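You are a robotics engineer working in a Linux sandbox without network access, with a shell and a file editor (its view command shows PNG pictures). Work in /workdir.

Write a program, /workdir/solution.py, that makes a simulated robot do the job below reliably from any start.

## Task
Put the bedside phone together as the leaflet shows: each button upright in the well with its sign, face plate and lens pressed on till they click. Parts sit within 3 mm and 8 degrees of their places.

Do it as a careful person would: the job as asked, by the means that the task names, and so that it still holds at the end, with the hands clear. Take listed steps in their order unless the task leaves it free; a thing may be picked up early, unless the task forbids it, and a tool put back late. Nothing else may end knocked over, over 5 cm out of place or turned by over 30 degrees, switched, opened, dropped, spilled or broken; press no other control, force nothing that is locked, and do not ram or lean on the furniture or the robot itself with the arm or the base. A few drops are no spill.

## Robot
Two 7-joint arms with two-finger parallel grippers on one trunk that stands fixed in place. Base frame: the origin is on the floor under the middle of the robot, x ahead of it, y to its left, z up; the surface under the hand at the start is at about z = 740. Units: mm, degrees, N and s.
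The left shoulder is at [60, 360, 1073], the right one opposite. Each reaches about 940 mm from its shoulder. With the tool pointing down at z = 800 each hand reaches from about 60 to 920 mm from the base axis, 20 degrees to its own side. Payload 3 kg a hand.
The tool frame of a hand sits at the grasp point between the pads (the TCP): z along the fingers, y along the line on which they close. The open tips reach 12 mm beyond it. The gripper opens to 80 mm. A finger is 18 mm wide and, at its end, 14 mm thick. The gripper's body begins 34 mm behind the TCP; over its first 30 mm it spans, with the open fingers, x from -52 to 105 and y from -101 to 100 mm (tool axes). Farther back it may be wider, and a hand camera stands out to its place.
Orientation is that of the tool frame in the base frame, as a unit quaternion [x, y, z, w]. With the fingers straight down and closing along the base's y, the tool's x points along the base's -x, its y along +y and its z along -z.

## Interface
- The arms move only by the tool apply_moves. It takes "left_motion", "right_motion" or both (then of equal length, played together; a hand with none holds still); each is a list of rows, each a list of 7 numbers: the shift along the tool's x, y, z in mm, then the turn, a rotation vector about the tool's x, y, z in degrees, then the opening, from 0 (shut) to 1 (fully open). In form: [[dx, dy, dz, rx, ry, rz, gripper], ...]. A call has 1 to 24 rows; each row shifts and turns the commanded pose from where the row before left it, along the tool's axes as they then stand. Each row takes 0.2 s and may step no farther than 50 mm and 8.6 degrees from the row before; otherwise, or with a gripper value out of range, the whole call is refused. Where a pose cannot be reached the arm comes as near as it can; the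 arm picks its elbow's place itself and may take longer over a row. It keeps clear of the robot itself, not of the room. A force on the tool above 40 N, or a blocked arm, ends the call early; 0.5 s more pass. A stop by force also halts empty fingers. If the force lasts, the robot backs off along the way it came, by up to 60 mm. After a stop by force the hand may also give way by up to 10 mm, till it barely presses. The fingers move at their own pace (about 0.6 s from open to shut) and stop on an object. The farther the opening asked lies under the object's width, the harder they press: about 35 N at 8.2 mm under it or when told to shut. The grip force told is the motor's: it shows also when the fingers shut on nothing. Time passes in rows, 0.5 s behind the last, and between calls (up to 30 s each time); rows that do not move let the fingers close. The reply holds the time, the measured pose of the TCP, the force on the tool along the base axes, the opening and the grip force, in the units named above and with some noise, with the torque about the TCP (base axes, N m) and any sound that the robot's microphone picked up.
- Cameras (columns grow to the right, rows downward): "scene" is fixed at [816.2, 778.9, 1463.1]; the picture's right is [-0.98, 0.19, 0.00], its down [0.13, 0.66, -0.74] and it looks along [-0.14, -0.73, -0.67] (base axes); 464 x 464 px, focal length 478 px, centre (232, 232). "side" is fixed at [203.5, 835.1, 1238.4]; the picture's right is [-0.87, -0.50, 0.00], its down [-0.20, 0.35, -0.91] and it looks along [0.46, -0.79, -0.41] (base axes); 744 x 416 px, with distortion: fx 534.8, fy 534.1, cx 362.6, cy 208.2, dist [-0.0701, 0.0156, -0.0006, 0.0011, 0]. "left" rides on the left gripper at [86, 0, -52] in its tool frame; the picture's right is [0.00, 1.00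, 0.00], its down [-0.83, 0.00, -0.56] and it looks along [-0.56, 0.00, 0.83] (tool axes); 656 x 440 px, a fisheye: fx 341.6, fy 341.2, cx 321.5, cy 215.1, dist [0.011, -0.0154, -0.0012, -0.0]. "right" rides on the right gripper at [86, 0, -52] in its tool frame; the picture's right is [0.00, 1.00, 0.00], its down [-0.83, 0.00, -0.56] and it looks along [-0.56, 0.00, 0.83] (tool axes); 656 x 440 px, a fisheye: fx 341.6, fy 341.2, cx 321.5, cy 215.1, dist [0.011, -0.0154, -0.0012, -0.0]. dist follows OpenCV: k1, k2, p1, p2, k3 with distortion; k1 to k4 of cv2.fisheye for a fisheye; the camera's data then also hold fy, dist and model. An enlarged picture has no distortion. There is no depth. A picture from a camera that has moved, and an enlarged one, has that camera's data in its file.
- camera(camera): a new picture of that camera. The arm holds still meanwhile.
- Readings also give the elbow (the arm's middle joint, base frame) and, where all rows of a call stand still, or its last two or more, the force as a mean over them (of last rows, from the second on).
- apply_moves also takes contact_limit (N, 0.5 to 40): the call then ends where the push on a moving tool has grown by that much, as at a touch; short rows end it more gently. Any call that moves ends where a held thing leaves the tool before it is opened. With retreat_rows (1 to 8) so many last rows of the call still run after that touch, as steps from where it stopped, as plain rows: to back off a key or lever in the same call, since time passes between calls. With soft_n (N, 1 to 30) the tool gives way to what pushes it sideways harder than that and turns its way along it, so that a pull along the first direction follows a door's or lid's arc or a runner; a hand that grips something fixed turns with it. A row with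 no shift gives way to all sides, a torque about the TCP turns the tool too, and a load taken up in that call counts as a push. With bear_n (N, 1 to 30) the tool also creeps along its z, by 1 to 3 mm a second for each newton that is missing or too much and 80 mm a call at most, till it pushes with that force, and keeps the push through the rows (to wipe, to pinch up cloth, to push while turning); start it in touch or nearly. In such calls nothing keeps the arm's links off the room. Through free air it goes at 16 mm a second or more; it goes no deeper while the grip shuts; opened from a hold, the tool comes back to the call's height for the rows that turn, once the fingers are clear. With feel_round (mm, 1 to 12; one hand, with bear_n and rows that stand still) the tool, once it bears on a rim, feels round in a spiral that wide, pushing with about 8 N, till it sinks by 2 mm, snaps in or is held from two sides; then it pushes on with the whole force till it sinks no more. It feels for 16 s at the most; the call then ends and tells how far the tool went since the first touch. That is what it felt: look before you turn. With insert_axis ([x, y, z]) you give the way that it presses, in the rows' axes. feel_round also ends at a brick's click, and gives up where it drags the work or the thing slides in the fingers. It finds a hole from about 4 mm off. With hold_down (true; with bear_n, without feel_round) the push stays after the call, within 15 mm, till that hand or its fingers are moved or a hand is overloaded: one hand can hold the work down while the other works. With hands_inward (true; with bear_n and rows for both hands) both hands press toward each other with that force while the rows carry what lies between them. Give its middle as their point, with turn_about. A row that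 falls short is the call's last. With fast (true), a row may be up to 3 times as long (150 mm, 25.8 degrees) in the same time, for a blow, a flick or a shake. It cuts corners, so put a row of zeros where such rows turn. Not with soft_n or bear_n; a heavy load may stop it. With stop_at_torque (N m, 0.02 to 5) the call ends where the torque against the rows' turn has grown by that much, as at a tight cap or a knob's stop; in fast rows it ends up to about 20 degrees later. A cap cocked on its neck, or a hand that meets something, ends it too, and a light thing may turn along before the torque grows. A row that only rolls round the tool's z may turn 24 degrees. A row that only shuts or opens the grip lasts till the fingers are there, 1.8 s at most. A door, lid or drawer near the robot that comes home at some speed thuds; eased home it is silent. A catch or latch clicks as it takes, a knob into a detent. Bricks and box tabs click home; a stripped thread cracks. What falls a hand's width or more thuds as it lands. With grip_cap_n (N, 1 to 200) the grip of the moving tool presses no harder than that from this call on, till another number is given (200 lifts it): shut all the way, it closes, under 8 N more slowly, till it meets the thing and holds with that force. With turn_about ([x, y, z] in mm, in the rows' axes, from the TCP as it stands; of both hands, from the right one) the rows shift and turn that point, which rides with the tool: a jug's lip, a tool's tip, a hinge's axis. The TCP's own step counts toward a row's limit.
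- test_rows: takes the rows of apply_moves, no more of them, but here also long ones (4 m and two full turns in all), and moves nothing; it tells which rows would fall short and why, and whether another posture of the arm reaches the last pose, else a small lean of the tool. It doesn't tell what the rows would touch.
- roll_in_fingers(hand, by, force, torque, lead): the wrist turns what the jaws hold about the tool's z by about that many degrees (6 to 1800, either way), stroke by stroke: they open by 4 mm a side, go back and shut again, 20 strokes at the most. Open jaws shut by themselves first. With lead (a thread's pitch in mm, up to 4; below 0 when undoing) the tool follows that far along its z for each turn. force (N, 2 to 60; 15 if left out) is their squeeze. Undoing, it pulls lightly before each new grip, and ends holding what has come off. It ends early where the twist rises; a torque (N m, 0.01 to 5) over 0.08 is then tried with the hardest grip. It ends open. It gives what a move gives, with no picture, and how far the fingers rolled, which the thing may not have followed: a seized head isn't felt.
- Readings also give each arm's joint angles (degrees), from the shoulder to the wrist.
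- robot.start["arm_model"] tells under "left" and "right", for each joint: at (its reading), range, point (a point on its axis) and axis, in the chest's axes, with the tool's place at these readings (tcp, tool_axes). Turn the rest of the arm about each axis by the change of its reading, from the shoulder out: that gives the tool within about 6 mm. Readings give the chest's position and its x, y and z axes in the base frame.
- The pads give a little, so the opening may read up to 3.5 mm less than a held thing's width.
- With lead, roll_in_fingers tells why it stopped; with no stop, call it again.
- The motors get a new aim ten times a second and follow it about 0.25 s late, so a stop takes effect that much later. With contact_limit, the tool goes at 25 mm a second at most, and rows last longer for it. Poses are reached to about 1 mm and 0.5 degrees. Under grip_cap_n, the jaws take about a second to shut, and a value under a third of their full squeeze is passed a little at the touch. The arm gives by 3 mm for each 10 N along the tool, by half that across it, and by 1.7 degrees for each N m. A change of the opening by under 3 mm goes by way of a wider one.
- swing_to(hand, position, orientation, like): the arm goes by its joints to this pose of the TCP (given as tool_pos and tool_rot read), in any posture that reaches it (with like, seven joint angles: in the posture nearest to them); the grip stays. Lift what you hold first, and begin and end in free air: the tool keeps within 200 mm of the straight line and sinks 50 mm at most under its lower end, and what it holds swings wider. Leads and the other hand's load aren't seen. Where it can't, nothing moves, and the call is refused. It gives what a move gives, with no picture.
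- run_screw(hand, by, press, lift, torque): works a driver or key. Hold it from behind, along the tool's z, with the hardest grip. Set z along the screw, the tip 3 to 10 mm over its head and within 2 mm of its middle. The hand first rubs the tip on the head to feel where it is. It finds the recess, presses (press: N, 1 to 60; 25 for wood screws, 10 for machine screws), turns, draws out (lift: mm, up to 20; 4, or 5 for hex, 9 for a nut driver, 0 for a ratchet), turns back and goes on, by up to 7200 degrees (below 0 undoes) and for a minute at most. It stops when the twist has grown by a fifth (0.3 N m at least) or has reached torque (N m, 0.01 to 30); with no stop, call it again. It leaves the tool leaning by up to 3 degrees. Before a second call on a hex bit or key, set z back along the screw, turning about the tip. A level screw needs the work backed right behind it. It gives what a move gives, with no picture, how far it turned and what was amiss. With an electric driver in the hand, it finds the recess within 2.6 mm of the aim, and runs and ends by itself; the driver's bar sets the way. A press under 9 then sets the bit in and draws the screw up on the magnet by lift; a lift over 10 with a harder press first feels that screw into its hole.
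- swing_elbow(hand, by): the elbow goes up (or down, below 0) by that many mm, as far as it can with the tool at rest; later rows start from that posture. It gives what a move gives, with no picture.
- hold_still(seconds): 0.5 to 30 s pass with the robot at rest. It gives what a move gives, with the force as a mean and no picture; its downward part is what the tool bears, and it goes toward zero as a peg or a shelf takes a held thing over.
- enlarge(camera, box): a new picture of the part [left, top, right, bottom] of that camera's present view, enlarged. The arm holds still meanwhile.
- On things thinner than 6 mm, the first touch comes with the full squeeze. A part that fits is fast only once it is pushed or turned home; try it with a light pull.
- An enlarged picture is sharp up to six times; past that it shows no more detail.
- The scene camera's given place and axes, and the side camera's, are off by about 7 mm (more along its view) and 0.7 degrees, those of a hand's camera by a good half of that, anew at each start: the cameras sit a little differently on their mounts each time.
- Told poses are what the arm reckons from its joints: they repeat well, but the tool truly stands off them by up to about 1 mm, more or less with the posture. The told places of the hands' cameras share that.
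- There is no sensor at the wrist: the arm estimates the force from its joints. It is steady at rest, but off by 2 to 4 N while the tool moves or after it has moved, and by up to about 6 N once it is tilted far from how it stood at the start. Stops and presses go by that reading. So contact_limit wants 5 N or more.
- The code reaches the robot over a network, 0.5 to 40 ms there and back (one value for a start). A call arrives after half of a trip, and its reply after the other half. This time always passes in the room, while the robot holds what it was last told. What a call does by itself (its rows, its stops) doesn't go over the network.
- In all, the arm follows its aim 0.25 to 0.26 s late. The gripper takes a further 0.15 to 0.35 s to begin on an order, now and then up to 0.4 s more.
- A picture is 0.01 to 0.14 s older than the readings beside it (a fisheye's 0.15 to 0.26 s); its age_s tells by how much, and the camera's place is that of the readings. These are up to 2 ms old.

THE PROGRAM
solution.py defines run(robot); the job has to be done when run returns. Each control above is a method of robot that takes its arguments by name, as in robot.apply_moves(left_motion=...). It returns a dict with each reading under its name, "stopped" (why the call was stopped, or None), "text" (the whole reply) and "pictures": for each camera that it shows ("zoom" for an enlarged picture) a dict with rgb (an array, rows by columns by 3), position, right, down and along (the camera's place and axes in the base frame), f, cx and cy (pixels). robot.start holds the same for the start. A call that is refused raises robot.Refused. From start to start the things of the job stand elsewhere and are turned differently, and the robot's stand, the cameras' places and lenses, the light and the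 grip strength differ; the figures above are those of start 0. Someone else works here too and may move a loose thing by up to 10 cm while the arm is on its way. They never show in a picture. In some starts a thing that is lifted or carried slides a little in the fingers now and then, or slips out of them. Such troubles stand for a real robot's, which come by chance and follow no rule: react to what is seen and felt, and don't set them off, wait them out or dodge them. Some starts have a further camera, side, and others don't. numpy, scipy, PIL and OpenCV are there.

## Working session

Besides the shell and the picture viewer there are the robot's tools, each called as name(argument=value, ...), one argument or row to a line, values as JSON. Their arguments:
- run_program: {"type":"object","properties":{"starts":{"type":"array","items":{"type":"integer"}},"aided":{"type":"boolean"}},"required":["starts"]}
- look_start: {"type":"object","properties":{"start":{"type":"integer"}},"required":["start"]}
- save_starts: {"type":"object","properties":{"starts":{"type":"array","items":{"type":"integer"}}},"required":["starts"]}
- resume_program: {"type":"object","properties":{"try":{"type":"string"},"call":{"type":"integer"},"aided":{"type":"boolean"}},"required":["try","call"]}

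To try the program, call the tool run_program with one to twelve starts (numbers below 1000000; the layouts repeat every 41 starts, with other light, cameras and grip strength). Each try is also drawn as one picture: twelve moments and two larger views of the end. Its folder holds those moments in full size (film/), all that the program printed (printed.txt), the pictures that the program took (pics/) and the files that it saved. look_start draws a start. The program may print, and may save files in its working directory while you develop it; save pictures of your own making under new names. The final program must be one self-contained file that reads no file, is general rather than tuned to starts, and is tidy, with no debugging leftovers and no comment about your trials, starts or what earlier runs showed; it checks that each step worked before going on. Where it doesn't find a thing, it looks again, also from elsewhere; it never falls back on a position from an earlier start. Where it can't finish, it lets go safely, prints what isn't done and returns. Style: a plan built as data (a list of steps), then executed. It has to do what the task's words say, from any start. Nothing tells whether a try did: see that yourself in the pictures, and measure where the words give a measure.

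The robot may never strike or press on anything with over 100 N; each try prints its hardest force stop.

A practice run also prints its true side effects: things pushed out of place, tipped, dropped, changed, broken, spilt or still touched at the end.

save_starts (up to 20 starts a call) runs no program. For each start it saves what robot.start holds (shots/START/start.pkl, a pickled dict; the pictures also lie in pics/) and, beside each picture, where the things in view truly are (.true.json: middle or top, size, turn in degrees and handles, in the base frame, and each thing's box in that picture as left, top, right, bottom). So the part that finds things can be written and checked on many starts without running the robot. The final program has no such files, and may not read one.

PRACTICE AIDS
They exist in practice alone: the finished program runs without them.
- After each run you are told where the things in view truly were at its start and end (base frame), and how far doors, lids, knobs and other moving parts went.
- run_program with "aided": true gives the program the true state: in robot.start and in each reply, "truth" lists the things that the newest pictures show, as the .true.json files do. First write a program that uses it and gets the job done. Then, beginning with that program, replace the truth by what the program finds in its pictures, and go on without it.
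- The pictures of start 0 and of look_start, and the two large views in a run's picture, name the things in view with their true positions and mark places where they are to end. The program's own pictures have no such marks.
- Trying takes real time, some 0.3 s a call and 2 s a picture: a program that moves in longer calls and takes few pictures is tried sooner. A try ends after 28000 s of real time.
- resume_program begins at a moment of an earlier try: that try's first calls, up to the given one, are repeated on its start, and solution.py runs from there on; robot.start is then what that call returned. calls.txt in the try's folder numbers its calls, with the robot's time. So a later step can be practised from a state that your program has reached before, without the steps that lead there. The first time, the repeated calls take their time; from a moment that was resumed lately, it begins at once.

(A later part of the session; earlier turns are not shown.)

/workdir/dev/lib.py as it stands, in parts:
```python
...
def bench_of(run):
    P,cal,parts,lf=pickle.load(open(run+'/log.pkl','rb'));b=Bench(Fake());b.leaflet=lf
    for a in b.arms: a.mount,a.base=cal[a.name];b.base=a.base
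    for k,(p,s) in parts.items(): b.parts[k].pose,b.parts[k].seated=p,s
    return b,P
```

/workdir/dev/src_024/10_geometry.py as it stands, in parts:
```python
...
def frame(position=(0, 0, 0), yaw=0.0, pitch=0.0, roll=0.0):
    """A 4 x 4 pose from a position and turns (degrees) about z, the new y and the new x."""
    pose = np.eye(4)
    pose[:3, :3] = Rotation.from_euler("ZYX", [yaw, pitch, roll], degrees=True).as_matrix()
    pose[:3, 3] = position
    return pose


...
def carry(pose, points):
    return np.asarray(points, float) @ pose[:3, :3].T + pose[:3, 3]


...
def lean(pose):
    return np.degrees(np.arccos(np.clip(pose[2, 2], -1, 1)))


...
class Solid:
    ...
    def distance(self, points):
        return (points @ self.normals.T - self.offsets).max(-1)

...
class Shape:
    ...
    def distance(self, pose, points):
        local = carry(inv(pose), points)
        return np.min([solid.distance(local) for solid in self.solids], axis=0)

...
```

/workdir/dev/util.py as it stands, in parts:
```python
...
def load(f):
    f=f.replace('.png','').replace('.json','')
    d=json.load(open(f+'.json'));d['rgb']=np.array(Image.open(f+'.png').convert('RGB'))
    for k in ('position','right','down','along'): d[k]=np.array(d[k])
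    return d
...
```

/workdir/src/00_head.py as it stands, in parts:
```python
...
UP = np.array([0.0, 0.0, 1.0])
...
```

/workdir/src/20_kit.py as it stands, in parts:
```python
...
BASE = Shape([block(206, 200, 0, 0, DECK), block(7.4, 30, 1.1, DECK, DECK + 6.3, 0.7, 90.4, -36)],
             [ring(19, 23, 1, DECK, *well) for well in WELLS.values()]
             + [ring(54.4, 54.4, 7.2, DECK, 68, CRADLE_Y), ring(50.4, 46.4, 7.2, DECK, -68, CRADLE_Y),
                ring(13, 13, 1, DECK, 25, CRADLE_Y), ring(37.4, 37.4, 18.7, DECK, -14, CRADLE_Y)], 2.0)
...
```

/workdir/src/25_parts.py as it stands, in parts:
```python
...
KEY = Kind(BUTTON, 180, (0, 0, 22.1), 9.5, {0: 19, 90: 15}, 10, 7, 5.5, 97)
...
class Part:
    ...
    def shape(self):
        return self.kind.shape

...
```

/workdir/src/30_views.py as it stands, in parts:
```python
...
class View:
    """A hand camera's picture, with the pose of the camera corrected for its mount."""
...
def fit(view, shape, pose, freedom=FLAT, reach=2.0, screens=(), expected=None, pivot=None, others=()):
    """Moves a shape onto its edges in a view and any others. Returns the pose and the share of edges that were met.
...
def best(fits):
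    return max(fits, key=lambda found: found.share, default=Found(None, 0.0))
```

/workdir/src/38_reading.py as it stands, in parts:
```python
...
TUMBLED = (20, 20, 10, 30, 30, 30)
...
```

```bash
cd /workdir && for s in 46 48 44 42; do echo "=== $s"; tail -n +2 runs/026_start$s/log.txt | cut -c1-330; done; cat dev/v.py
```

```text
=== 46
red @61 r [180 30] w19 pick#0 0.89[0.3 0.8 0.0 0.0 0.0 -0.3] grip 18.20 held#1 0.47[-0.2 1.2 6.6 1.3 -7.0 0.2] base#2 0.68[0.7 0.5 0.2 0.0 0.0 0.1] down 5.75 [0.6 0.1 7.4] seat#3 0.87[0.6 0.2 0.1 0.0 0.3 -0.0]
blue @74 r [-0 -20] w19 pick#4 0.87[-2.6 -0.3 0.0 0.0 0.0 -0.4] grip 18.20 held#5 0.71[0.1 0.2 0.8 0.4 -0.3 0.1] base#6 0.78[0.5 -0.4 0.9 0.2 -0.0 0.0] down 0 [0.5 -0.3 0.0] seat#7 0.82[0.2 0.1 0.3 0.0 0.2 0.1]
green @87 r [0 -20] w19 pick#8 0.82[0.4 0.2 0.0 0.0 0.0 0.3] grip 17.90 held#9 0.75[-0.1 -0.2 0.6 0.3 0.5 -0.2] base#10 0.67[-0.2 -0.0 0.9 -0.1 -0.0 0.0] DROP [2.5 0.0 11.5] seat#11 0.74[0.9 0.2 0.2 -0.1 -0.3 -0.0]
1 @98 r [180 10] w19 pick#12 0.89[-0.8 -0.5 0.0 0.0 0.0 0.0] grip 18.20 held#13 0.83[0.8 -1.4 -2.3 0.2 0.8 -0.0] base#14 0.75[-1.1 -0.5 0.5 0.0 -0.1 -0.0] down 0 [-0.0 -0.2 0.4] seat#15 0.69[-0.8 -0.2 0.6 0.1 -0.2 0.0]
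3 @111 r [90 0] w15 pick#16 0.90[-1.0 1.0 0.0 0.0 0.0 0.1] grip 14.30 held#17 0.86[-1.0 -0.1 0.6 -0.5 -0.1 -0.1] base#18 0.69[-1.7 0.3 0.3 -0.2 -0.1 -0.0] follow [-1.6 0.3 -0.0] down 0 [-0.0 0.2 0.6] seat#19 0.85[0.2 0.8 0.0 0.3 0.0 0.1]
2 @123 r [90 -32] w19 STAGE[-60 -210] pick#20 0.83[2.6 0.3 -0.0 0.0 0.0 -0.6] grip 18.20 held#21 0.66[-2.1 0.6 0.9 0.2 1.2 -0.0] down 0 [0.8 0.1 0.6] seat#22 0.76[1.2 -0.7 0.0 0.0 0.0 0.6]
2 @135 r [90 -10] w15 pick#23 0.88[-2.0 0.0 0.0 0.0 0.0 -0.5] grip 14.20 held#24 0.85[-1.2 -1.3 1.0 0.2 0.6 -0.0] base#25 0.74[0.2 0.0 0.4 -0.2 -0.1 -0.0] DROP [2.5 0.0 11.5] seat#26 0.42[-2.1 1.6 0.1 -0.1 0.0 -0.0] seat#27 0.46[2.2 1.0 0.4 0.1 -0.1 0.3] fallen#28 0.80[-3 -36 33] lean 48
2 @156 r [180 20] wNone pick#29 0.85[-0.6 -0.2 0.7 -0.6 0.0 1.0] pulled [11.7 0.4 15.6] seat#30 0.48[-1.9 0.2 -0.0 0.1 0.0 -0.6] fallen#31 0.78[-4 -36 34] lean 48
2 @174 r [-0 -20] wNone pick#32 0.92[0.6 0.3 -0.7 -0.0 0.0 -0.0] pulled [11.9 0.2 16.5] seat#33 0.47[2.6 0.4 0.7 -0.2 -0.0 -0.2] fallen#34 0.72[-3 -36 35] lean 54
2 @190 r [180 20] wNone pick#35 0.86[-0.1 -0.3 0.2 0.1 -0.0 0.1] pulled [11.6 -0.0 16.1] seat#36 0.44[-2.0 0.1 -0.1 -0.0 0.0 -0.1] fallen#37 0.76[-3 -36 34] lean 52
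2 @208 r [-0 -20] wNone pick#38 0.89[0.0 0.4 -0.0 -0.1 0.0 -0.1] pulled [11.6 -0.6 15.8] seat#39 0.48[-1.8 -0.0 -0.0 0.0 0.1 -0.3] fallen#40 0.46[-12 -43 54] lean 160 fallen#41 0.41[-114 -74 62] lean 70 seat#42 0.42[-1.7 0.5 0.1 -0.0 0.0 0.0] fallen#43 0.82[-4 -36 35] lean 49
2 @238 r [45 24] wNone STAGE[-195 -60] pick#44 0.91[0.0 0.5 -0.0 0.6 0.0 -1.0] grip 17.90 <<244 stopped in row 12 (right hand): the held thing left the tool; the commanded pose is now the measured one>> !! stopped in row 12 (right hand): the held thing left the tool; the commanded pose is now the measured one rebase 0.70 n:plung
2 @261 r [-0 10] wNone pick#47 0.85[-0.4 1.1 0.0 0.0 0.0 -0.4] grip 21.40 down 0 [0.5 -0.1 0.0] n:None.51 fallen#48 0.73[-195 -61 11] lean 180
2 @281 r [-90 54] wNone pick#49 0.86[0.2 -0.3 0.0 0.0 0.0 0.1] grip 17.20 down 0 [0.1 0.2 -0.3] n:None.56 fallen#50 0.59[-60 -318 11] lean 97
2 @299 r [135 -27] wNone STAGE[-60 -330] pick#51 0.74[0.3 -0.0 -0.2 0.0 0.3 -0.0] grip 17.20 down 0 [-0.0 0.1 0.3] n:2.67
2 @312 r [90 -10] w15 pick#52 0.85[-0.8 0.6 0.0 0.0 0.0 -0.1] grip 14.20 held#53 0.81[-1.0 -1.2 1.2 0.2 0.4 -0.0] base#54 0.75[0.0 0.1 -0.1 -0.2 -0.1 -0.0] down 0 [0.5 -0.2 1.0] seat#55 0.89[1.1 0.0 0.3 0.1 0.1 0.2]
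4 @325 r [0 -10] w19 pick#56 0.91[1.3 0.7 -0.0 0.0 0.0 -0.1] grip 18.20 held#57 0.70[-0.1 0.2 0.4 0.2 0.2 -0.1] base#58 0.79[1.1 0.4 0.4 -0.2 0.2 0.0] down 0 [0.2 -0.2 0.1] seat#59 0.89[0.8 -0.5 0.7 0.0 -0.0 0.1]
6 @337 r [0 0] w19 pick#60 0.92[0.3 -0.0 -0.0 0.0 0.0 -0.1] grip 18.20 held#61 0.82[-0.4 -0.0 1.4 0.7 -0.6 0.0] base#62 0.76[1.0 0.2 0.5 -0.0 0.1 0.0] DROP [0.0 2.5 12.0] seat#63 0.47[1.4 -0.2 -0.0 -0.1 0.0 0.2] seat#64 0.44[-0.2 -0.9 0.2 -0.2 -0.1 -0.3] fallen#65 0.74[-25 -65 35] lean 39
6 @358 r [45 29] wNone STAGE[-195 -90] pick#66 0.91[-1.0 0.5 -0.4 -0.0 0.7 -0.6] grip 13.90 down 0 [-0.1 -0.1 0.1] n:6.71
6 @371 r [0 0] w19 pick#67 0.88[0.6 0.8 0.0 0.0 0.0 0.0] grip 18.20 held#68 0.83[-1.4 -0.6 1.1 -0.1 -0.7 0.0] base#69 0.76[1.0 -0.1 0.5 -0.0 0.1 0.0] down 0 [-0.2 0.3 0.5] seat#70 0.85[1.6 0.2 0.4 0.0 0.1 0.3]
5 @383 r [0 0] w19 pick#71 0.87[1.1 -0.3 -0.0 0.0 0.0 0.1] grip 18.00 held#72 0.78[-0.5 -0.2 1.2 -0.3 -0.4 0.0] base#73 0.71[1.4 0.3 0.7 -0.1 0.1 0.1] DROP [2.5 0.0 11.5] seat#74 0.57[-1.7 -1.2 0.1 0.0 -0.0 0.0] seat#75 0.48[2.6 -1.6 0.5 0.2 0.1 0.2] fallen#76 0.73[-27 -36 34] lean 51
5 @404 r [180 20] wNone pick#77 0.82[-0.3 -0.2 0.4 0.6 0.0 -1.0] pulled [11.2 -0.7 16.4] seat#78 0.50[-2.0 -1.7 -0.1 0.2 -0.1 0.3] fallen#79 0.67[-27 -36 34] lean 54
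5 @422 r [180 20] wNone pick#80 0.82[-0.2 -0.6 0.2 -0.0 0.0 -0.0] pulled [11.7 0.1 15.7] seat#81 0.48[-1.8 -1.8 -0.1 0.3 -0.1 0.4] fallen#82 0.80[-27 -36 35] lean 52
5 @440 r [180 20] wNone pick#83 0.85[0.1 -0.5 -0.1 -0.0 0.0 -0.0] pulled [11.6 -0.3 15.7] seat#84 0.47[-1.9 -1.5 -0.1 0.2 -0.0 0.5] fallen#85 0.70[-28 -36 35] lean 49
5 @458 r [45 29] wNone STAGE[-195 -90] pick#86 0.89[0.4 0.2 -0.4 -0.1 0.0 -0.1] grip 17.90 down 0 [0.1 0.0 0.3] n:5.71
5 @471 r [0 0] w19 pick#87 0.86[1.0 0.5 0.0 0.0 0.0 0.3] grip 18.00 held#88 0.74[0.1 0.0 0.8 -0.1 0.1 0.0] base#89 0.70[1.0 0.3 0.4 -0.1 0.1 0.0] DROP [-2.5 0.0 11.5] seat#90 0.54[1.4 1.4 0.1 0.3 0.0 -0.5] seat#91 0.43[1.8 -0.7 0.2 0.2 -0.0 -0.0] fallen#92 0.54[-25 -34 29] lean 157
5 @492 l [-176 39] wNone pick#93 0.61[-6.3 6.1 3.8 0.1 -0.1 -1.3] grip 0.00 !! the fingers didn't get it rebase 0.66 seat#94 0.40[2.4 1.0 0.4 0.1 0.2 0.3] fallen#95 0.56[-24 -38 36] lean 68
5 @512 r [45 44] wNone STAGE[-195 -165] pick#96 0.41[-5.7 -1.0 1.8 -0.1 2.2 -0.6] !! it isn't where it was rebase 0.65 follow [2.0 -0.8 0.2] seat#97 0.47[2.3 0.5 0.2 -0.0 0.1 -0.6] fallen#98 0.53[-26 -34 35] lean 68
5 @531 r [45 18] wNone pick#99 0.53[-1.8 0.8 0.2 0.3 0.6 -2.7] grip 0.00 !! the fingers didn't get it rebase 0.64 seat#100 0.47[1.2 0.9 -0.2 0.3 0.0 0.2] fallen#101 0.66[-25 -35 35] lean 49 !! no hand gets at it
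end @551
=== 48
red @64 l [0 -20] w19 pick#0 0.74[0.8 -0.5 0.1 0.0 0.0 0.2] grip 18.30 held#1 0.73[-0.2 -0.1 0.1 0.2 0.6 -0.1] base#2 0.76[0.1 -0.0 0.3 -0.1 0.1 -0.0] down 0 [0.7 -0.4 0.5] seat#3 0.77[0.2 -0.0 0.5 0.0 -0.1 -0.0]
blue @79 r [135 0] w19 STAGE[-105 -315] pick#4 0.84[0.4 -0.2 0.0 0.0 0.0 0.3] grip 18.30 held#5 0.77[0.3 -0.5 0.6 -0.2 -0.2 0.1] down 0 [-0.7 -0.1 0.4] seat#6 0.81[0.9 0.5 0.0 0.0 0.0 -0.9]
blue @92 l [-0 -20] w19 pick#7 0.88[-1.3 0.1 0.1 0.0 0.0 0.2] grip 18.30 held#8 0.69[0.2 0.4 0.2 0.1 -0.5 0.0] base#9 0.76[-0.0 0.5 0.7 0.1 -0.0 0.0] down 0 [0.5 -0.1 -0.1] seat#10 0.80[-0.8 0.3 -0.1 0.0 0.3 0.2]
green @105 l [180 20] w19 pick#11 0.86[-0.4 0.3 0.1 0.0 0.0 0.1] grip 17.90 held#12 0.78[-0.2 -0.4 0.7 0.3 -0.3 0.2] base#13 0.62[-1.2 -0.5 0.6 -0.0 -0.1 -0.0] DROP [2.5 0.0 11.5] seat#14 0.42[0.6 -1.1 -0.2 -0.2 -0.0 0.2] seat#15 0.43[1.3 -0.4 -0.2 0.1 0.3 0.1] fallen#16 0.68[55 -36 34] lean 50
green @127 l [-45 25] wNone STAGE[-180 -75] pick#17 0.81[0.3 -0.5 -0.3 -0.1 0.0 -0.1] grip 17.90 down 0 [0.4 -0.2 0.6] n:green.67
green @140 l [180 20] w19 pick#18 0.83[-1.0 -0.3 0.0 0.0 0.0 -0.0] grip 17.90 held#19 0.75[-1.1 -0.9 0.8 -1.1 -0.3 0.3] base#20 0.63[-1.1 -0.6 0.6 -0.0 -0.1 -0.0] DROP [-2.5 0.0 11.5] seat#21 0.47[2.0 -0.6 0.2 0.1 0.1 -0.0] seat#22 0.44[-0.2 0.7 0.1 0.0 0.6 -0.2] fallen#23 0.44[43 -26 66] lean 161 seat#24 0.40[2.2 -1.0 0.3 -0.1 
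green @173 l [-135 53] wNone STAGE[-210 -195] pick#26 0.40[-1.5 -3.2 7.6 -0.1 3.0 -1.7] !! it isn't where it was rebase 0.77 seat#27 0.45[0.1 0.0 0.1 0.0 0.5 0.3] fallen#28 0.51[44 -24 67] lean 157
green @191 l [-174 44] wNone pick#29 0.36[-1.8 -2.0 0.4 -0.3 0.2 2.1] !! it isn't where it was rebase 0.79 seat#30 0.45[-0.3 0.2 0.5 0.0 0.4 0.2] fallen#31 0.68[60 -36 33] lean 53
green @207 l [-0 -25] wNone pick#32 0.85[-0.7 0.1 0.9 -0.3 -0.0 -1.7] pulled [-12.0 0.1 15.6] seat#33 0.46[-0.6 0.5 0.5 -0.1 0.5 -0.1] fallen#34 0.47[43 -24 68] lean 158 seat#35 0.40[2.1 -1.1 0.2 -0.1 0.0 -0.2] fallen#36 0.53[56 -36 40] lean 67
green @233 l [-138 50] wNone STAGE[-210 -195] pick#37 0.33[0.3 -1.7 3.8 0.2 -0.6 2.7] !! it isn't where it was rebase 0.79 seat#38 0.46[0.2 0.6 0.3 -0.1 0.6 -0.1] fallen#39 0.54[58 -35 37] lean 64
green @251 l [-178 27] wNone pick#40 0.43[0.2 -0.7 1.3 -3.1 3.2 5.1] grip 0.00 !! the fingers didn't get it
end @259
=== 44
red @66 l [180 0] w19 pick#0 0.83[-0.6 -1.5 -1.7 0.0 0.0 -0.6] grip 18.00 held#1 0.76[0.9 0.7 0.9 -0.2 0.0 0.0] base#2 0.61[-0.8 0.7 0.3 -0.2 -0.1 -0.6] down 0 [0.5 -0.0 0.7] seat#3 0.78[-0.8 0.7 0.0 0.1 0.4 -0.6]
blue @78 l [-90 -20] w15 pick#4 0.83[0.6 -1.8 -1.7 0.0 0.0 -0.7] grip 13.90 held#5 0.61[0.4 0.2 0.3 0.5 -0.2 -0.2] base#6 0.70[0.2 0.8 0.8 0.0 -0.1 0.2] down 0 [0.7 -0.6 -0.3] seat#7 0.86[-0.1 0.4 -0.0 -0.2 0.0 0.1]
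green @90 l [-90 0] w15 pick#8 0.86[0.5 -1.2 -1.7 0.0 0.0 -0.2] grip 14.00 held#9 0.74[0.1 0.2 0.3 0.7 -0.4 -0.2] base#10 0.71[-0.1 0.4 0.7 0.0 -0.1 -0.1] DROP [2.5 0.0 11.5] seat#11 0.42[-0.8 -0.2 -0.1 0.0 -0.1 0.8] seat#12 0.52[2.2 2.0 0.3 -0.2 0.1 -0.3] fallen#13 0.80[56 -36 34] lean 52
green @111 r [179 30] wNone pick#14 0.81[-0.6 0.9 0.8 -0.5 0.0 1.1] pulled [12.1 0.1 15.6] seat#15 0.44[0.4 1.4 0.3 0.0 -0.0 0.0] fallen#16 0.51[56 -36 34] lean 56
green @131 r [180 30] wNone pick#17 0.75[0.4 -0.3 0.6 0.2 -0.0 -0.1] pulled [12.2 0.1 15.4] seat#18 0.44[1.2 1.5 -0.2 0.1 -0.1 0.2] fallen#19 0.57[56 -36 34] lean 51
green @150 r [-0 -25] wNone pick#20 0.84[-0.1 -0.1 -0.1 -0.1 0.0 0.0] pulled [11.6 0.0 16.1] seat#21 0.43[0.2 0.3 0.3 0.0 -0.1 0.0] fallen#22 0.61[56 -36 34] lean 51
green @167 r [-0 -25] wNone pick#23 0.84[0.3 0.1 0.4 -0.1 -0.0 0.1] pulled [12.0 -0.1 15.9] seat#24 0.46[0.0 1.8 0.0 -0.0 -0.1 0.2] fallen#25 0.50[56 -36 34] lean 56
green @184 r [180 30] wNone pick#26 0.76[0.2 -0.8 0.3 0.0 -0.0 -0.0] pulled [12.6 -0.4 16.2] seat#27 0.46[0.5 1.6 0.2 0.1 0.1 0.3] fallen#28 0.57[56 -36 34] lean 50
green @203 r [-0 -25] wNone pick#29 0.83[0.0 -0.4 0.0 -0.6 -0.0 -1.0] pulled [11.8 0.2 15.8] !! no hand can take it to its place rebase 0.65 seat#30 0.43[1.1 0.1 -0.2 0.2 -0.1 0.0] fallen#31 0.63[56 -36 34] lean 51
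green @222 r [0 -25] wNone pick#32 0.85[-0.7 -0.4 -0.9 -1.2 -0.0 -0.6] pulled [11.7 0.3 15.8] seat#33 0.40[0.7 1.3 -0.7 0.1 0.4 0.3] fallen#34 0.72[56 -36 34] lean 51
green @239 r [0 -25] wNone pick#35 0.86[-0.6 0.1 -0.7 -0.1 -0.0 0.1] pulled [11.4 -0.2 15.6] seat#36 0.37[0.7 -1.5 -0.5 -0.1 -0.1 0.2] fallen#37 0.60[55 -35 36] lean 48
green @256 r [179 -18] wNone STAGE[-165 -240] pick#38 0.76[-0.1 -0.9 -0.1 -0.2 -0.0 -1.3] grip 17.60 down 0 [0.0 0.2 0.7] n:green.67
green @271 l [-90 -20] w15 pick#39 0.82[0.9 -1.4 -1.7 0.0 0.0 -0.8] grip 14.00 held#40 0.70[0.4 0.0 -0.7 -0.2 -0.2 0.0] base#41 0.70[0.0 0.7 1.1 0.0 -0.1 0.1] DROP [-2.5 0.0 11.5] seat#42 0.39[1.4 1.3 -0.0 0.1 -0.0 -0.1] seat#43 0.46[2.2 -0.7 0.0 -0.3 0.2 -0.2] fallen#44 0.58[58 -37 36] lean 67
green @293 l [-137 9] wNone pick#45 0.51[2.5 -0.4 1.9 -0.3 1.6 -0.8] grip 0.00 !! the fingers didn't get it rebase 0.74 seat#46 0.43[2.3 -0.4 0.3 -0.0 0.1 -0.2] fallen#47 0.52[57 -38 29] lean 159
green @312 r [88 42] wNone pick#48 0.59[4.1 9.4 3.7 1.0 1.1 -6.8] !! it isn't where it was rebase 0.65 seat#49 0.44[-1.3 -0.2 0.1 -0.0 0.2 0.1] fallen#50 0.50[54 -38 42] lean 61
green @330 l [-0 -28] wNone STAGE[-150 -165] pick#51 0.50[3.8 -5.3 1.7 -0.7 -0.7 1.0] !! it isn't where it was
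end @336
=== 42
red @66 l [-90 -10] w15 pick#0 0.84[-0.4 0.6 0.0 0.0 0.0 -0.1] grip 14.30 held#1 0.77[0.9 -1.4 -2.0 -0.9 -0.1 -0.0] base#2 0.86[-0.2 0.3 0.2 -0.1 0.0 -0.1] down 0 [-0.1 -0.4 0.5] seat#3 0.87[-0.3 -0.0 0.2 0.1 0.0 -0.2]
blue @78 r [0 -10] w19 pick#4 0.81[-0.6 0.9 0.0 0.0 0.0 -0.4] grip 18.40 held#5 0.62[-0.0 0.2 0.2 0.2 0.4 -0.1] base#6 0.78[0.3 0.4 0.4 0.0 -0.1 0.1] down 0 [-0.3 0.8 0.2] seat#7 0.74[0.1 0.6 0.4 0.0 -0.2 -0.4]
green @92 r [90 0] w15 pick#8 0.83[0.7 -0.1 0.0 0.0 0.0 0.1] grip 14.30 held#9 0.68[0.2 -0.1 0.0 -0.2 -0.1 -0.1] base#10 0.68[0.1 0.1 0.4 0.1 -0.0 0.0] DROP [2.5 0.0 11.5] seat#11 0.35[-2.2 0.1 0.1 0.0 -0.1 0.0] seat#12 0.48[1.3 -1.2 0.0 0.1 -0.2 0.1] fallen#13 0.68[55 -35 34] lean 45
green @114 r [-180 20] wNone pick#14 0.74[-0.0 0.6 -0.0 0.1 0.0 -0.1] pulled [11.5 0.1 16.3] seat#15 0.48[2.2 -0.9 0.3 0.0 0.0 0.1] fallen#16 0.60[56 -35 34] lean 51
green @134 r [-180 20] wNone pick#17 0.71[0.1 0.7 0.1 0.2 -0.0 -0.2] pulled [11.9 0.2 15.8] seat#18 0.52[2.1 -1.1 0.0 -0.0 0.3 0.1] fallen#19 0.64[56 -35 34] lean 50
green @152 r [-180 20] wNone pick#20 0.73[-0.3 -0.8 0.3 -0.1 -0.0 -0.1] pulled [11.2 -0.1 15.9] seat#21 0.55[2.2 -1.1 0.3 0.0 0.0 0.1] fallen#22 0.67[56 -36 34] lean 51
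green @170 r [-180 20] wNone pick#23 0.73[0.2 0.7 0.2 0.1 0.0 -0.1] pulled [11.6 0.1 16.1] seat#24 0.56[2.1 -1.6 0.2 0.0 0.1 0.2] fallen#25 0.48[56 -36 33] lean 54 fallen#26 0.31[-144 147 11] lean 97 seat#27 0.41[1.3 -0.7 -0.1 -0.0 0.6 0.1] fallen#28 0.77[56 -36 34] lean 50
green @204 l [-180 10] wNone pick#29 0.80[0.4 0.6 0.5 0.5 -0.0 1.1] pulled [12.4 -0.3 15.7] seat#30 0.50[-2.2 0.2 0.2 -0.0 -0.0 0.2] fallen#31 0.77[56 -36 34] lean 54
green @222 l [-180 10] wNone pick#32 0.82[0.4 0.9 0.5 -0.0 -0.0 0.0] pulled [12.5 -0.3 15.9] !! no hand can take it to its place rebase 0.77 seat#33 0.46[-0.5 1.3 0.0 0.0 -0.0 0.1] fallen#34 0.80[56 -36 34] lean 53
green @242 l [-180 10] wNone pick#35 0.78[0.0 0.5 0.0 -0.0 -0.0 0.0] pulled [12.5 0.3 16.4] seat#36 0.51[-2.2 0.1 0.2 -0.0 0.0 0.1] fallen#37 0.77[56 -36 34] lean 54
green @260 l [-180 10] wNone pick#38 0.81[0.2 0.4 0.3 -0.0 -0.0 0.0] pulled [12.2 0.0 16.1] seat#39 0.52[-2.1 -1.9 -0.1 0.1 0.0 -0.1] fallen#40 0.74[56 -36 34] lean 54
green @278 l [-180 10] wNone pick#41 0.85[-0.3 -0.5 0.5 0.1 -0.0 0.1] pulled [12.6 -0.1 16.2] seat#42 0.53[-2.1 -1.6 -0.0 0.1 -0.0 -0.2] fallen#43 0.74[56 -36 35] lean 53
green @296 r [45 28] wNone STAGE[-180 -15] pick#44 0.75[1.7 -0.1 -2.3 -0.2 -0.0 -0.2] grip 17.90 down 0 [0.4 -0.2 -0.2] n:green.59 fallen#45 0.56[-180 -15 10] lean 0
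green @321 r [90 -10] w15 pick#46 0.68[-0.8 -0.2 1.6 -0.4 -0.1 0.1] grip 14.30 held#47 0.63[0.0 -0.2 -1.7 -0.5 0.1 -0.0] base#48 0.72[-0.3 0.0 0.4 0.1 0.1 0.0] DROP [-2.5 0.0 11.5] seat#49 0.35[1.1 0.9 -0.4 0.0 0.2 -0.0] seat#50 0.49[1.4 -1.5 0.1 0.0 -0.2 -0.1] fallen#51 0.46[58 -34 30] lean 156 seat#52 0.41[0.3 1.2 -0.1 -0.0 0.
end @472
from lib import *
# usage: v.py run idx... : draws logged fits
run=sys.argv[1];P=pickle.load(open(run+'/log.pkl','rb'))[0];parts=kit();ims=[];lab=[]
for a in sys.argv[2:]:
    i=int(a.rstrip('r'));tag,name,pic,m,pose,hand,op,exp=P[i]
    j=i
    while P[j][2] is None: j-=1
    for pic in (P[j][2] if tag=='fallen' else [P[j][2]]):
        v=View(pic,m);sh=BASE if tag=='base' else parts[name].shape
        ims.append(cv2.resize(draw(v,[] if a[-1]=='r' or pose is None else [(sh,pose)],[] if tag=='fallen' else [(fingers(round(op)),hand,1)],gam=.6),(400,400),interpolation=cv2.INTER_AREA));lab.append(f'{i} {tag} {name}')
sheet(ims,min(4,len(ims)),'pics/a.png',lab)
```

```bash
cd /workdir && python dev/v.py runs/026_start44 13 13r 14 14r 44 44r 45r 43r; cat dev/lib.py
```

```text
import sys,glob,pickle,json,os
sys.path.insert(0,'/workdir/dev')
from util import sheet,load,C0
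for f in sorted(glob.glob('/workdir/src/*.py')): exec(compile(open(f).read(),f,'exec'))
np.set_printoptions(suppress=True,linewidth=170,precision=2)
def draw(view,items,screens=(),gam=.55,flip=True,up=1):
    im=(255*(view.rgb/255.)**gam).astype(np.uint8)
    if up>1: im=cv2.resize(im,None,fx=up,fy=up,interpolation=cv2.INTER_CUBIC)
    for k,(shape,pose) in enumerate(items):
        p,_=shape.outline(pose,view,screens)
        for u,v in (view.project(carry(pose,p))+.5)*up-.5: cv2.circle(im,(int(u*16),int(v*16)),12,[(255,0,255),(0,255,0),(255,255,0)][k%3],-1,cv2.LINE_AA,4)
    return im[::-1,::-1] if flip else im
def show(p): return np.r_[p[:3,3],Rotation.from_matrix(p[:3,:3]).as_euler('ZYX',degrees=True)].round(2)
NAMES=dict(zip('one two three four five six seven eight nine star zero hash'.split(),'123456789*0#'))
def truth(s):
    T={}
    for f in glob.glob(f'/workdir/shots/{s}/**/*.true.json',recursive=True):
        j=json.load(open(f));j=j if isinstance(j,list) else j['things']
        for t in j:
            w=t['name'].split()[0];T[NAMES.get(w,w)]=t
    return T
RUNS=[(s,f'runs/007_start{s}/log.pkl') for s in (2,10,14,15)]+[(s,f'runs/008_start{s}/log2.pkl') for s in (1,5,9,12,19)]
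def LOG(*a): pass
class Fake:
    start=pickle.load(open('/workdir/shots/1/start.pkl','rb'))
def bench_of(run):
    P,cal,parts,lf=pickle.load(open(run+'/log.pkl','rb'));b=Bench(Fake());b.leaflet=lf
    for a in b.arms: a.mount,a.base=cal[a.name];b.base=a.base
    for k,(p,s) in parts.items(): b.parts[k].pose,b.parts[k].seated=p,s
    return b,P
```

View /workdir/pics/a.png

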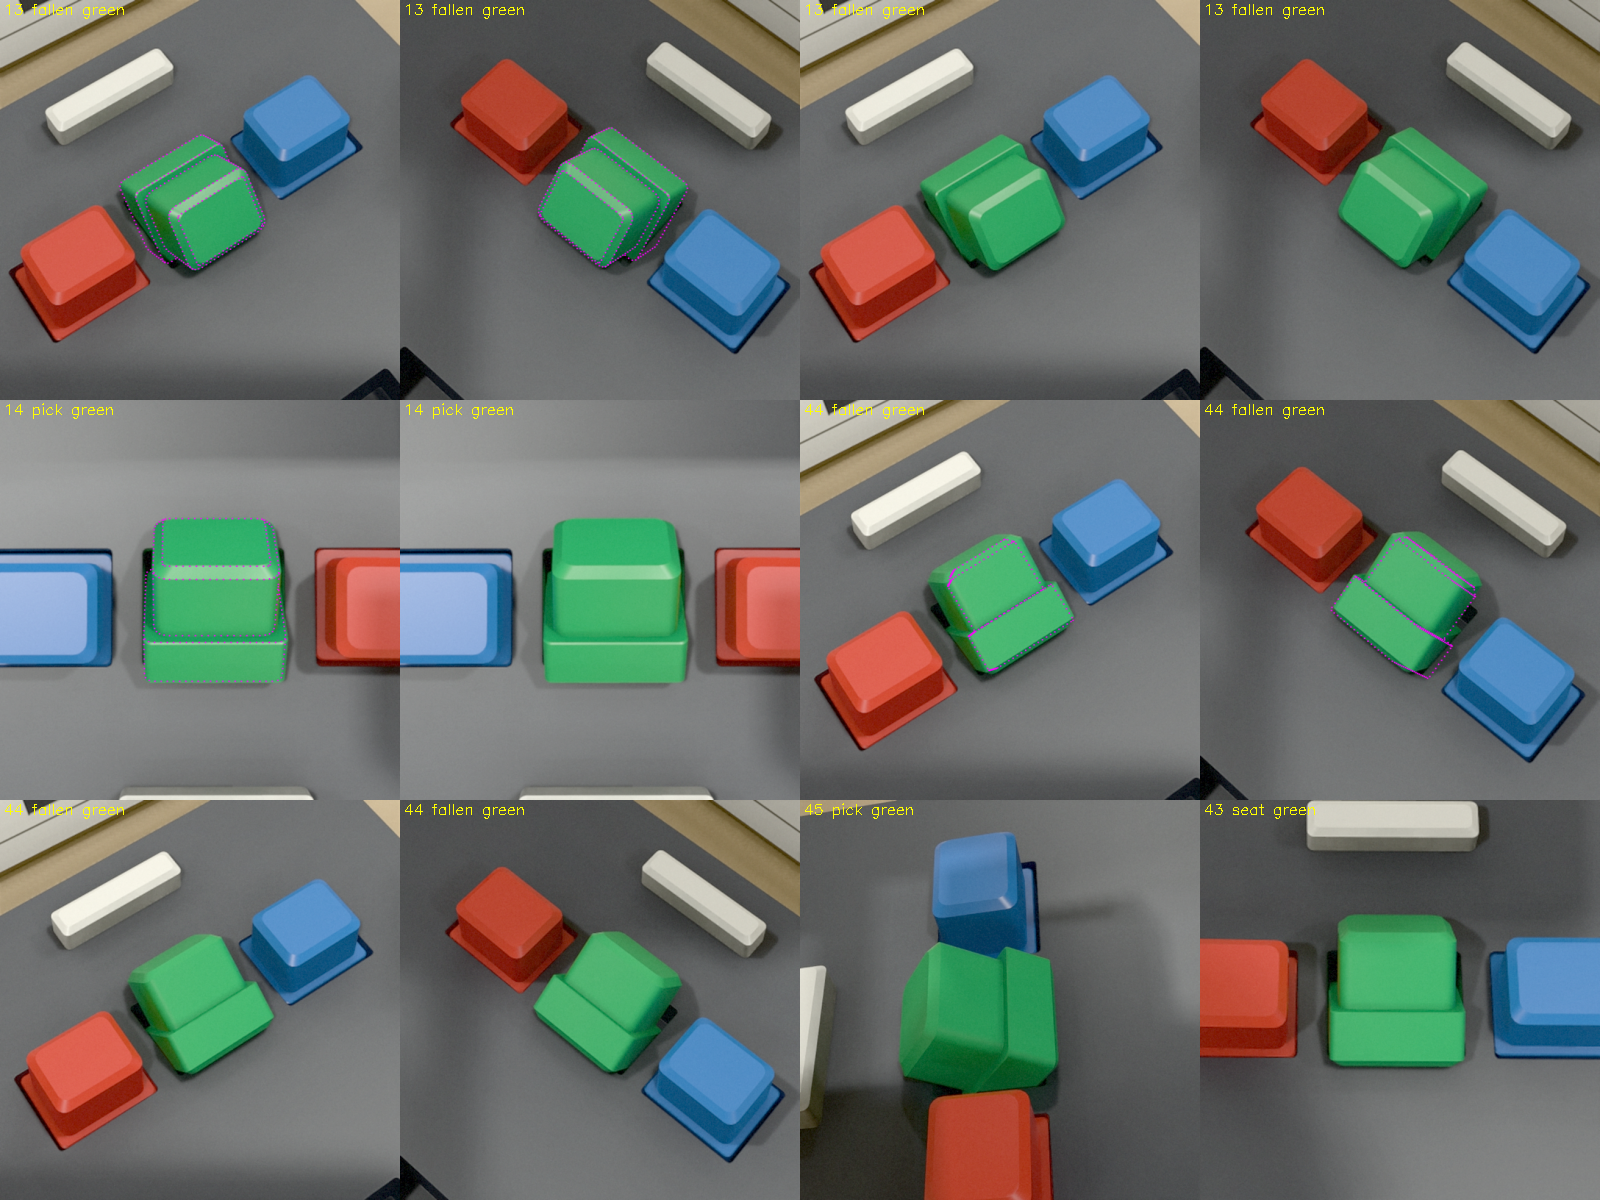

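```bash
cd /workdir && cat > dev/g1.py <<'E'
from lib import *
import time
from multiprocessing import Pool
def job(a):
    run,i=a
    b,P=bench_of(run)
    tag,name,pics,m,pose,p0,seated,base=P[i]
    part=b.parts[name]
    if part.kind is not KEY or BASE.distance(base,carry(p0,part.shape.middle)-20*UP)>5: return None
    views=[View(p,m) for p in pics]
    screens=[(BASE,base,-0.3)]+[(b.parts[n].shape,base@frame(b.parts[n].seat),1) for n in seated]
    out=[]
    for pitch,roll,dx,dy in((50,0,2,0),(-50,0,-2,0),(0,40,0,-1),(0,-40,0,1)):
        st=base@frame(np.add(part.seat,(dx,dy,14)),0,pitch,roll)@frame(-part.shape.middle)
        f=fit(views[0],part.shape,st,TUMBLED,2.0,screens,others=views[1:]);out.append(f)
    f=best(out);g=fit(views[0],part.shape,pose,TUMBLED,1.0,screens,others=views[1:])
    d=lambda f:f'{f.share:.2f} {carry(inv(base)@f.pose,part.shape.middle).round(0)} {lean(f.pose):.0f}'
    return f'{run[-7:]} {i} {name} logged {d(g)} | well {d(f)} | spot {carry(inv(base)@p0,part.shape.middle).round(0)}'
J=[]
for run in sorted(glob.glob('runs/026_*')):
    P=pickle.load(open(run+'/log.pkl','rb'))[0]
    J+=[(run,i) for i,p in enumerate(P) if p[0]=='fallen' and p[4] is not None]
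with Pool() as p:
    for r in p.map(job,J):
        if r: print(r)
E
nproc; time python dev/g1.py
```

```text
2
start42 13 green logged 0.68 [ 55. -35.  34.] 45 | well 0.68 [ 55. -35.  34.] 45 | spot [ 52. -36.  42.]
start42 16 green logged 0.60 [ 56. -35.  34.] 51 | well 0.60 [ 56. -35.  34.] 51 | spot [ 53. -36.  42.]
start42 19 green logged 0.63 [ 56. -35.  34.] 50 | well 0.63 [ 56. -35.  34.] 50 | spot [ 53. -36.  42.]
start42 22 green logged 0.67 [ 56. -36.  34.] 51 | well 0.67 [ 56. -36.  34.] 51 | spot [ 53. -37.  42.]
start42 25 green logged 0.48 [ 56. -36.  33.] 54 | well 0.49 [ 56. -36.  33.] 48 | spot [ 53. -36.  42.]
start42 28 green logged 0.77 [ 56. -36.  34.] 50 | well 0.77 [ 56. -36.  34.] 50 | spot [ 53. -35.  42.]
start42 31 green logged 0.77 [ 56. -36.  34.] 54 | well 0.77 [ 56. -36.  34.] 54 | spot [ 57. -35.  42.]
start42 34 green logged 0.80 [ 56. -36.  34.] 53 | well 0.80 [ 56. -36.  34.] 53 | spot [ 56. -35.  42.]
start42 37 green logged 0.77 [ 56. -36.  34.] 54 | well 0.78 [ 56. -36.  34.] 54 | spot [ 56. -35.  42.]
start42 40 green logged 0.74 [ 56. -36.  34.] 54 | well 0.74 [ 56. -36.  34.] 54 | spot [ 57. -36.  42.]
start42 43 green logged 0.74 [ 56. -36.  35.] 53 | well 0.74 [ 56. -36.  35.] 53 | spot [ 57. -36.  42.]
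start42 51 green logged 0.47 [ 58. -35.  30.] 156 | well 0.49 [ 60. -36.  35.] 53 | spot [ 56. -36.  42.]
start42 53 green logged 0.45 [ 59. -35.  34.] 65 | well 0.55 [ 60. -36.  34.] 56 | spot [ 54. -37.  42.]
start42 55 green logged 0.47 [ 56. -35.  40.] 70 | well 0.55 [ 60. -36.  35.] 56 | spot [ 56. -36.  42.]
start44 13 green logged 0.80 [ 56. -36.  34.] 52 | well 0.80 [ 56. -36.  34.] 52 | spot [ 54. -35.  42.]
start44 16 green logged 0.52 [ 56. -36.  34.] 56 | well 0.51 [ 56. -36.  34.] 50 | spot [ 53. -36.  42.]
start44 19 green logged 0.58 [ 56. -36.  34.] 50 | well 0.58 [ 56. -36.  34.] 51 | spot [ 53. -36.  42.]
start44 22 green logged 0.61 [ 56. -36.  34.] 51 | well 0.61 [ 56. -36.  34.] 51 | spot [ 52. -36.  42.]
start44 25 green logged 0.51 [ 56. -36.  34.] 56 | well 0.50 [ 56. -36.  34.] 51 | spot [ 53. -36.  42.]
start44 28 green logged 0.57 [ 56. -36.  34.] 50 | well 0.57 [ 56. -36.  34.] 50 | spot [ 53. -36.  42.]
start44 31 green logged 0.63 [ 56. -36.  34.] 51 | well 0.63 [ 56. -36.  34.] 51 | spot [ 52. -36.  42.]
start44 34 green logged 0.72 [ 56. -36.  34.] 51 | well 0.72 [ 56. -36.  34.] 51 | spot [ 53. -36.  42.]
start44 37 green logged 0.60 [ 55. -35.  36.] 48 | well 0.60 [ 55. -35.  36.] 48 | spot [ 53. -36.  42.]
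start44 44 green logged 0.57 [ 57. -37.  37.] 68 | well 0.75 [ 60. -36.  35.] 55 | spot [ 56. -35.  42.]
start44 47 green logged 0.53 [ 57. -38.  29.] 159 | well 0.77 [ 60. -36.  34.] 53 | spot [ 56. -35.  42.]
start44 50 green logged 0.49 [ 54. -38.  42.] 60 | well 0.55 [ 59. -36.  34.] 54 | spot [ 55. -37.  42.]
start46 28 2 logged 0.80 [ -3. -36.  33.] 48 | well 0.80 [ -3. -36.  33.] 48 | spot [ -5. -35.  42.]
start46 31 2 logged 0.78 [ -4. -36.  34.] 48 | well 0.78 [ -4. -36.  34.] 48 | spot [ -5. -35.  42.]
start46 34 2 logged 0.71 [ -3. -36.  35.] 54 | well 0.71 [ -3. -36.  35.] 54 | spot [ -3. -37.  42.]
start46 37 2 logged 0.76 [ -3. -36.  34.] 52 | well 0.76 [ -3. -36.  34.] 52 | spot [ -3. -37.  42.]
start46 40 2 logged 0.49 [-12. -43.  53.] 158 | well 0.63 [ -4. -37.  36.] 49 | spot [ -3. -37.  42.]
start46 41 2 logged 0.42 [-114.  -74.   62.] 70 | well 0.00 [ -0. -36.  34.] 50 | spot [-101.  -63.   42.]
start46 43 2 logged 0.82 [ -4. -36.  35.] 49 | well 0.82 [ -4. -36.  35.] 49 | spot [ -3. -37.  42.]
start46 45 2 logged 0.40 [-120.  -83.   80.] 70 | well 0.00 [ -0. -36.  34.] 50 | spot [-101.  -63.   42.]
start46 65 6 logged 0.74 [-25. -65.  35.] 39 | well 0.70 [-25. -65.  35.] 39 | spot [-26. -63.  42.]
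start46 76 5 logged 0.72 [-27. -36.  34.] 51 | well 0.72 [-27. -36.  34.] 51 | spot [-28. -37.  42.]
start46 79 5 logged 0.69 [-27. -36.  34.] 51 | well 0.69 [-27. -36.  34.] 51 | spot [-28. -37.  42.]
start46 82 5 logged 0.80 [-27. -36.  35.] 52 | well 0.80 [-27. -36.  35.] 52 | spot [-28. -37.  42.]
start46 85 5 logged 0.71 [-28. -36.  35.] 49 | well 0.71 [-28. -36.  35.] 49 | spot [-28. -37.  42.]
start46 92 5 logged 0.55 [-25. -34.  29.] 156 | well 0.53 [-23. -36.  35.] 51 | spot [-28. -37.  42.]
start46 95 5 logged 0.57 [-25. -38.  37.] 69 | well 0.39 [-24. -36.  35.] 53 | spot [-27. -36.  42.]
start46 98 5 logged 0.56 [-26. -34.  35.] 68 | well 0.66 [-24. -36.  35.] 54 | spot [-28. -35.  42.]
start46 101 5 logged 0.66 [-25. -35.  35.] 48 | well 0.66 [-25. -35.  35.] 49 | spot [-29. -35.  42.]
start48 16 green logged 0.68 [ 56. -36.  34.] 50 | well 0.68 [ 56. -36.  34.] 50 | spot [ 53. -35.  42.]
start48 23 green logged 0.49 [ 44. -26.  65.] 160 | well 0.70 [ 60. -36.  34.] 53 | spot [ 54. -35.  42.]
start48 25 green logged 0.62 [ 56. -36.  39.] 67 | well 0.76 [ 60. -36.  34.] 53 | spot [ 55. -35.  42.]
start48 28 green logged 0.51 [ 44. -24.  67.] 158 | well 0.73 [ 60. -36.  34.] 53 | spot [ 54. -35.  42.]
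start48 31 green logged 0.68 [ 60. -36.  33.] 53 | well 0.68 [ 60. -36.  33.] 53 | spot [ 54. -35.  42.]
start48 34 green logged 0.50 [ 43. -24.  68.] 158 | well 0.57 [ 60. -36.  34.] 52 | spot [ 54. -35.  42.]
start48 36 green logged 0.52 [ 56. -36.  40.] 67 | well 0.60 [ 60. -36.  34.] 52 | spot [ 55. -35.  42.]
start48 39 green logged 0.55 [ 57. -35.  37.] 64 | well 0.75 [ 60. -36.  34.] 55 | spot [ 54. -35.  42.]
real	0m4.467s
user	0m6.759s
sys	0m1.412s
```

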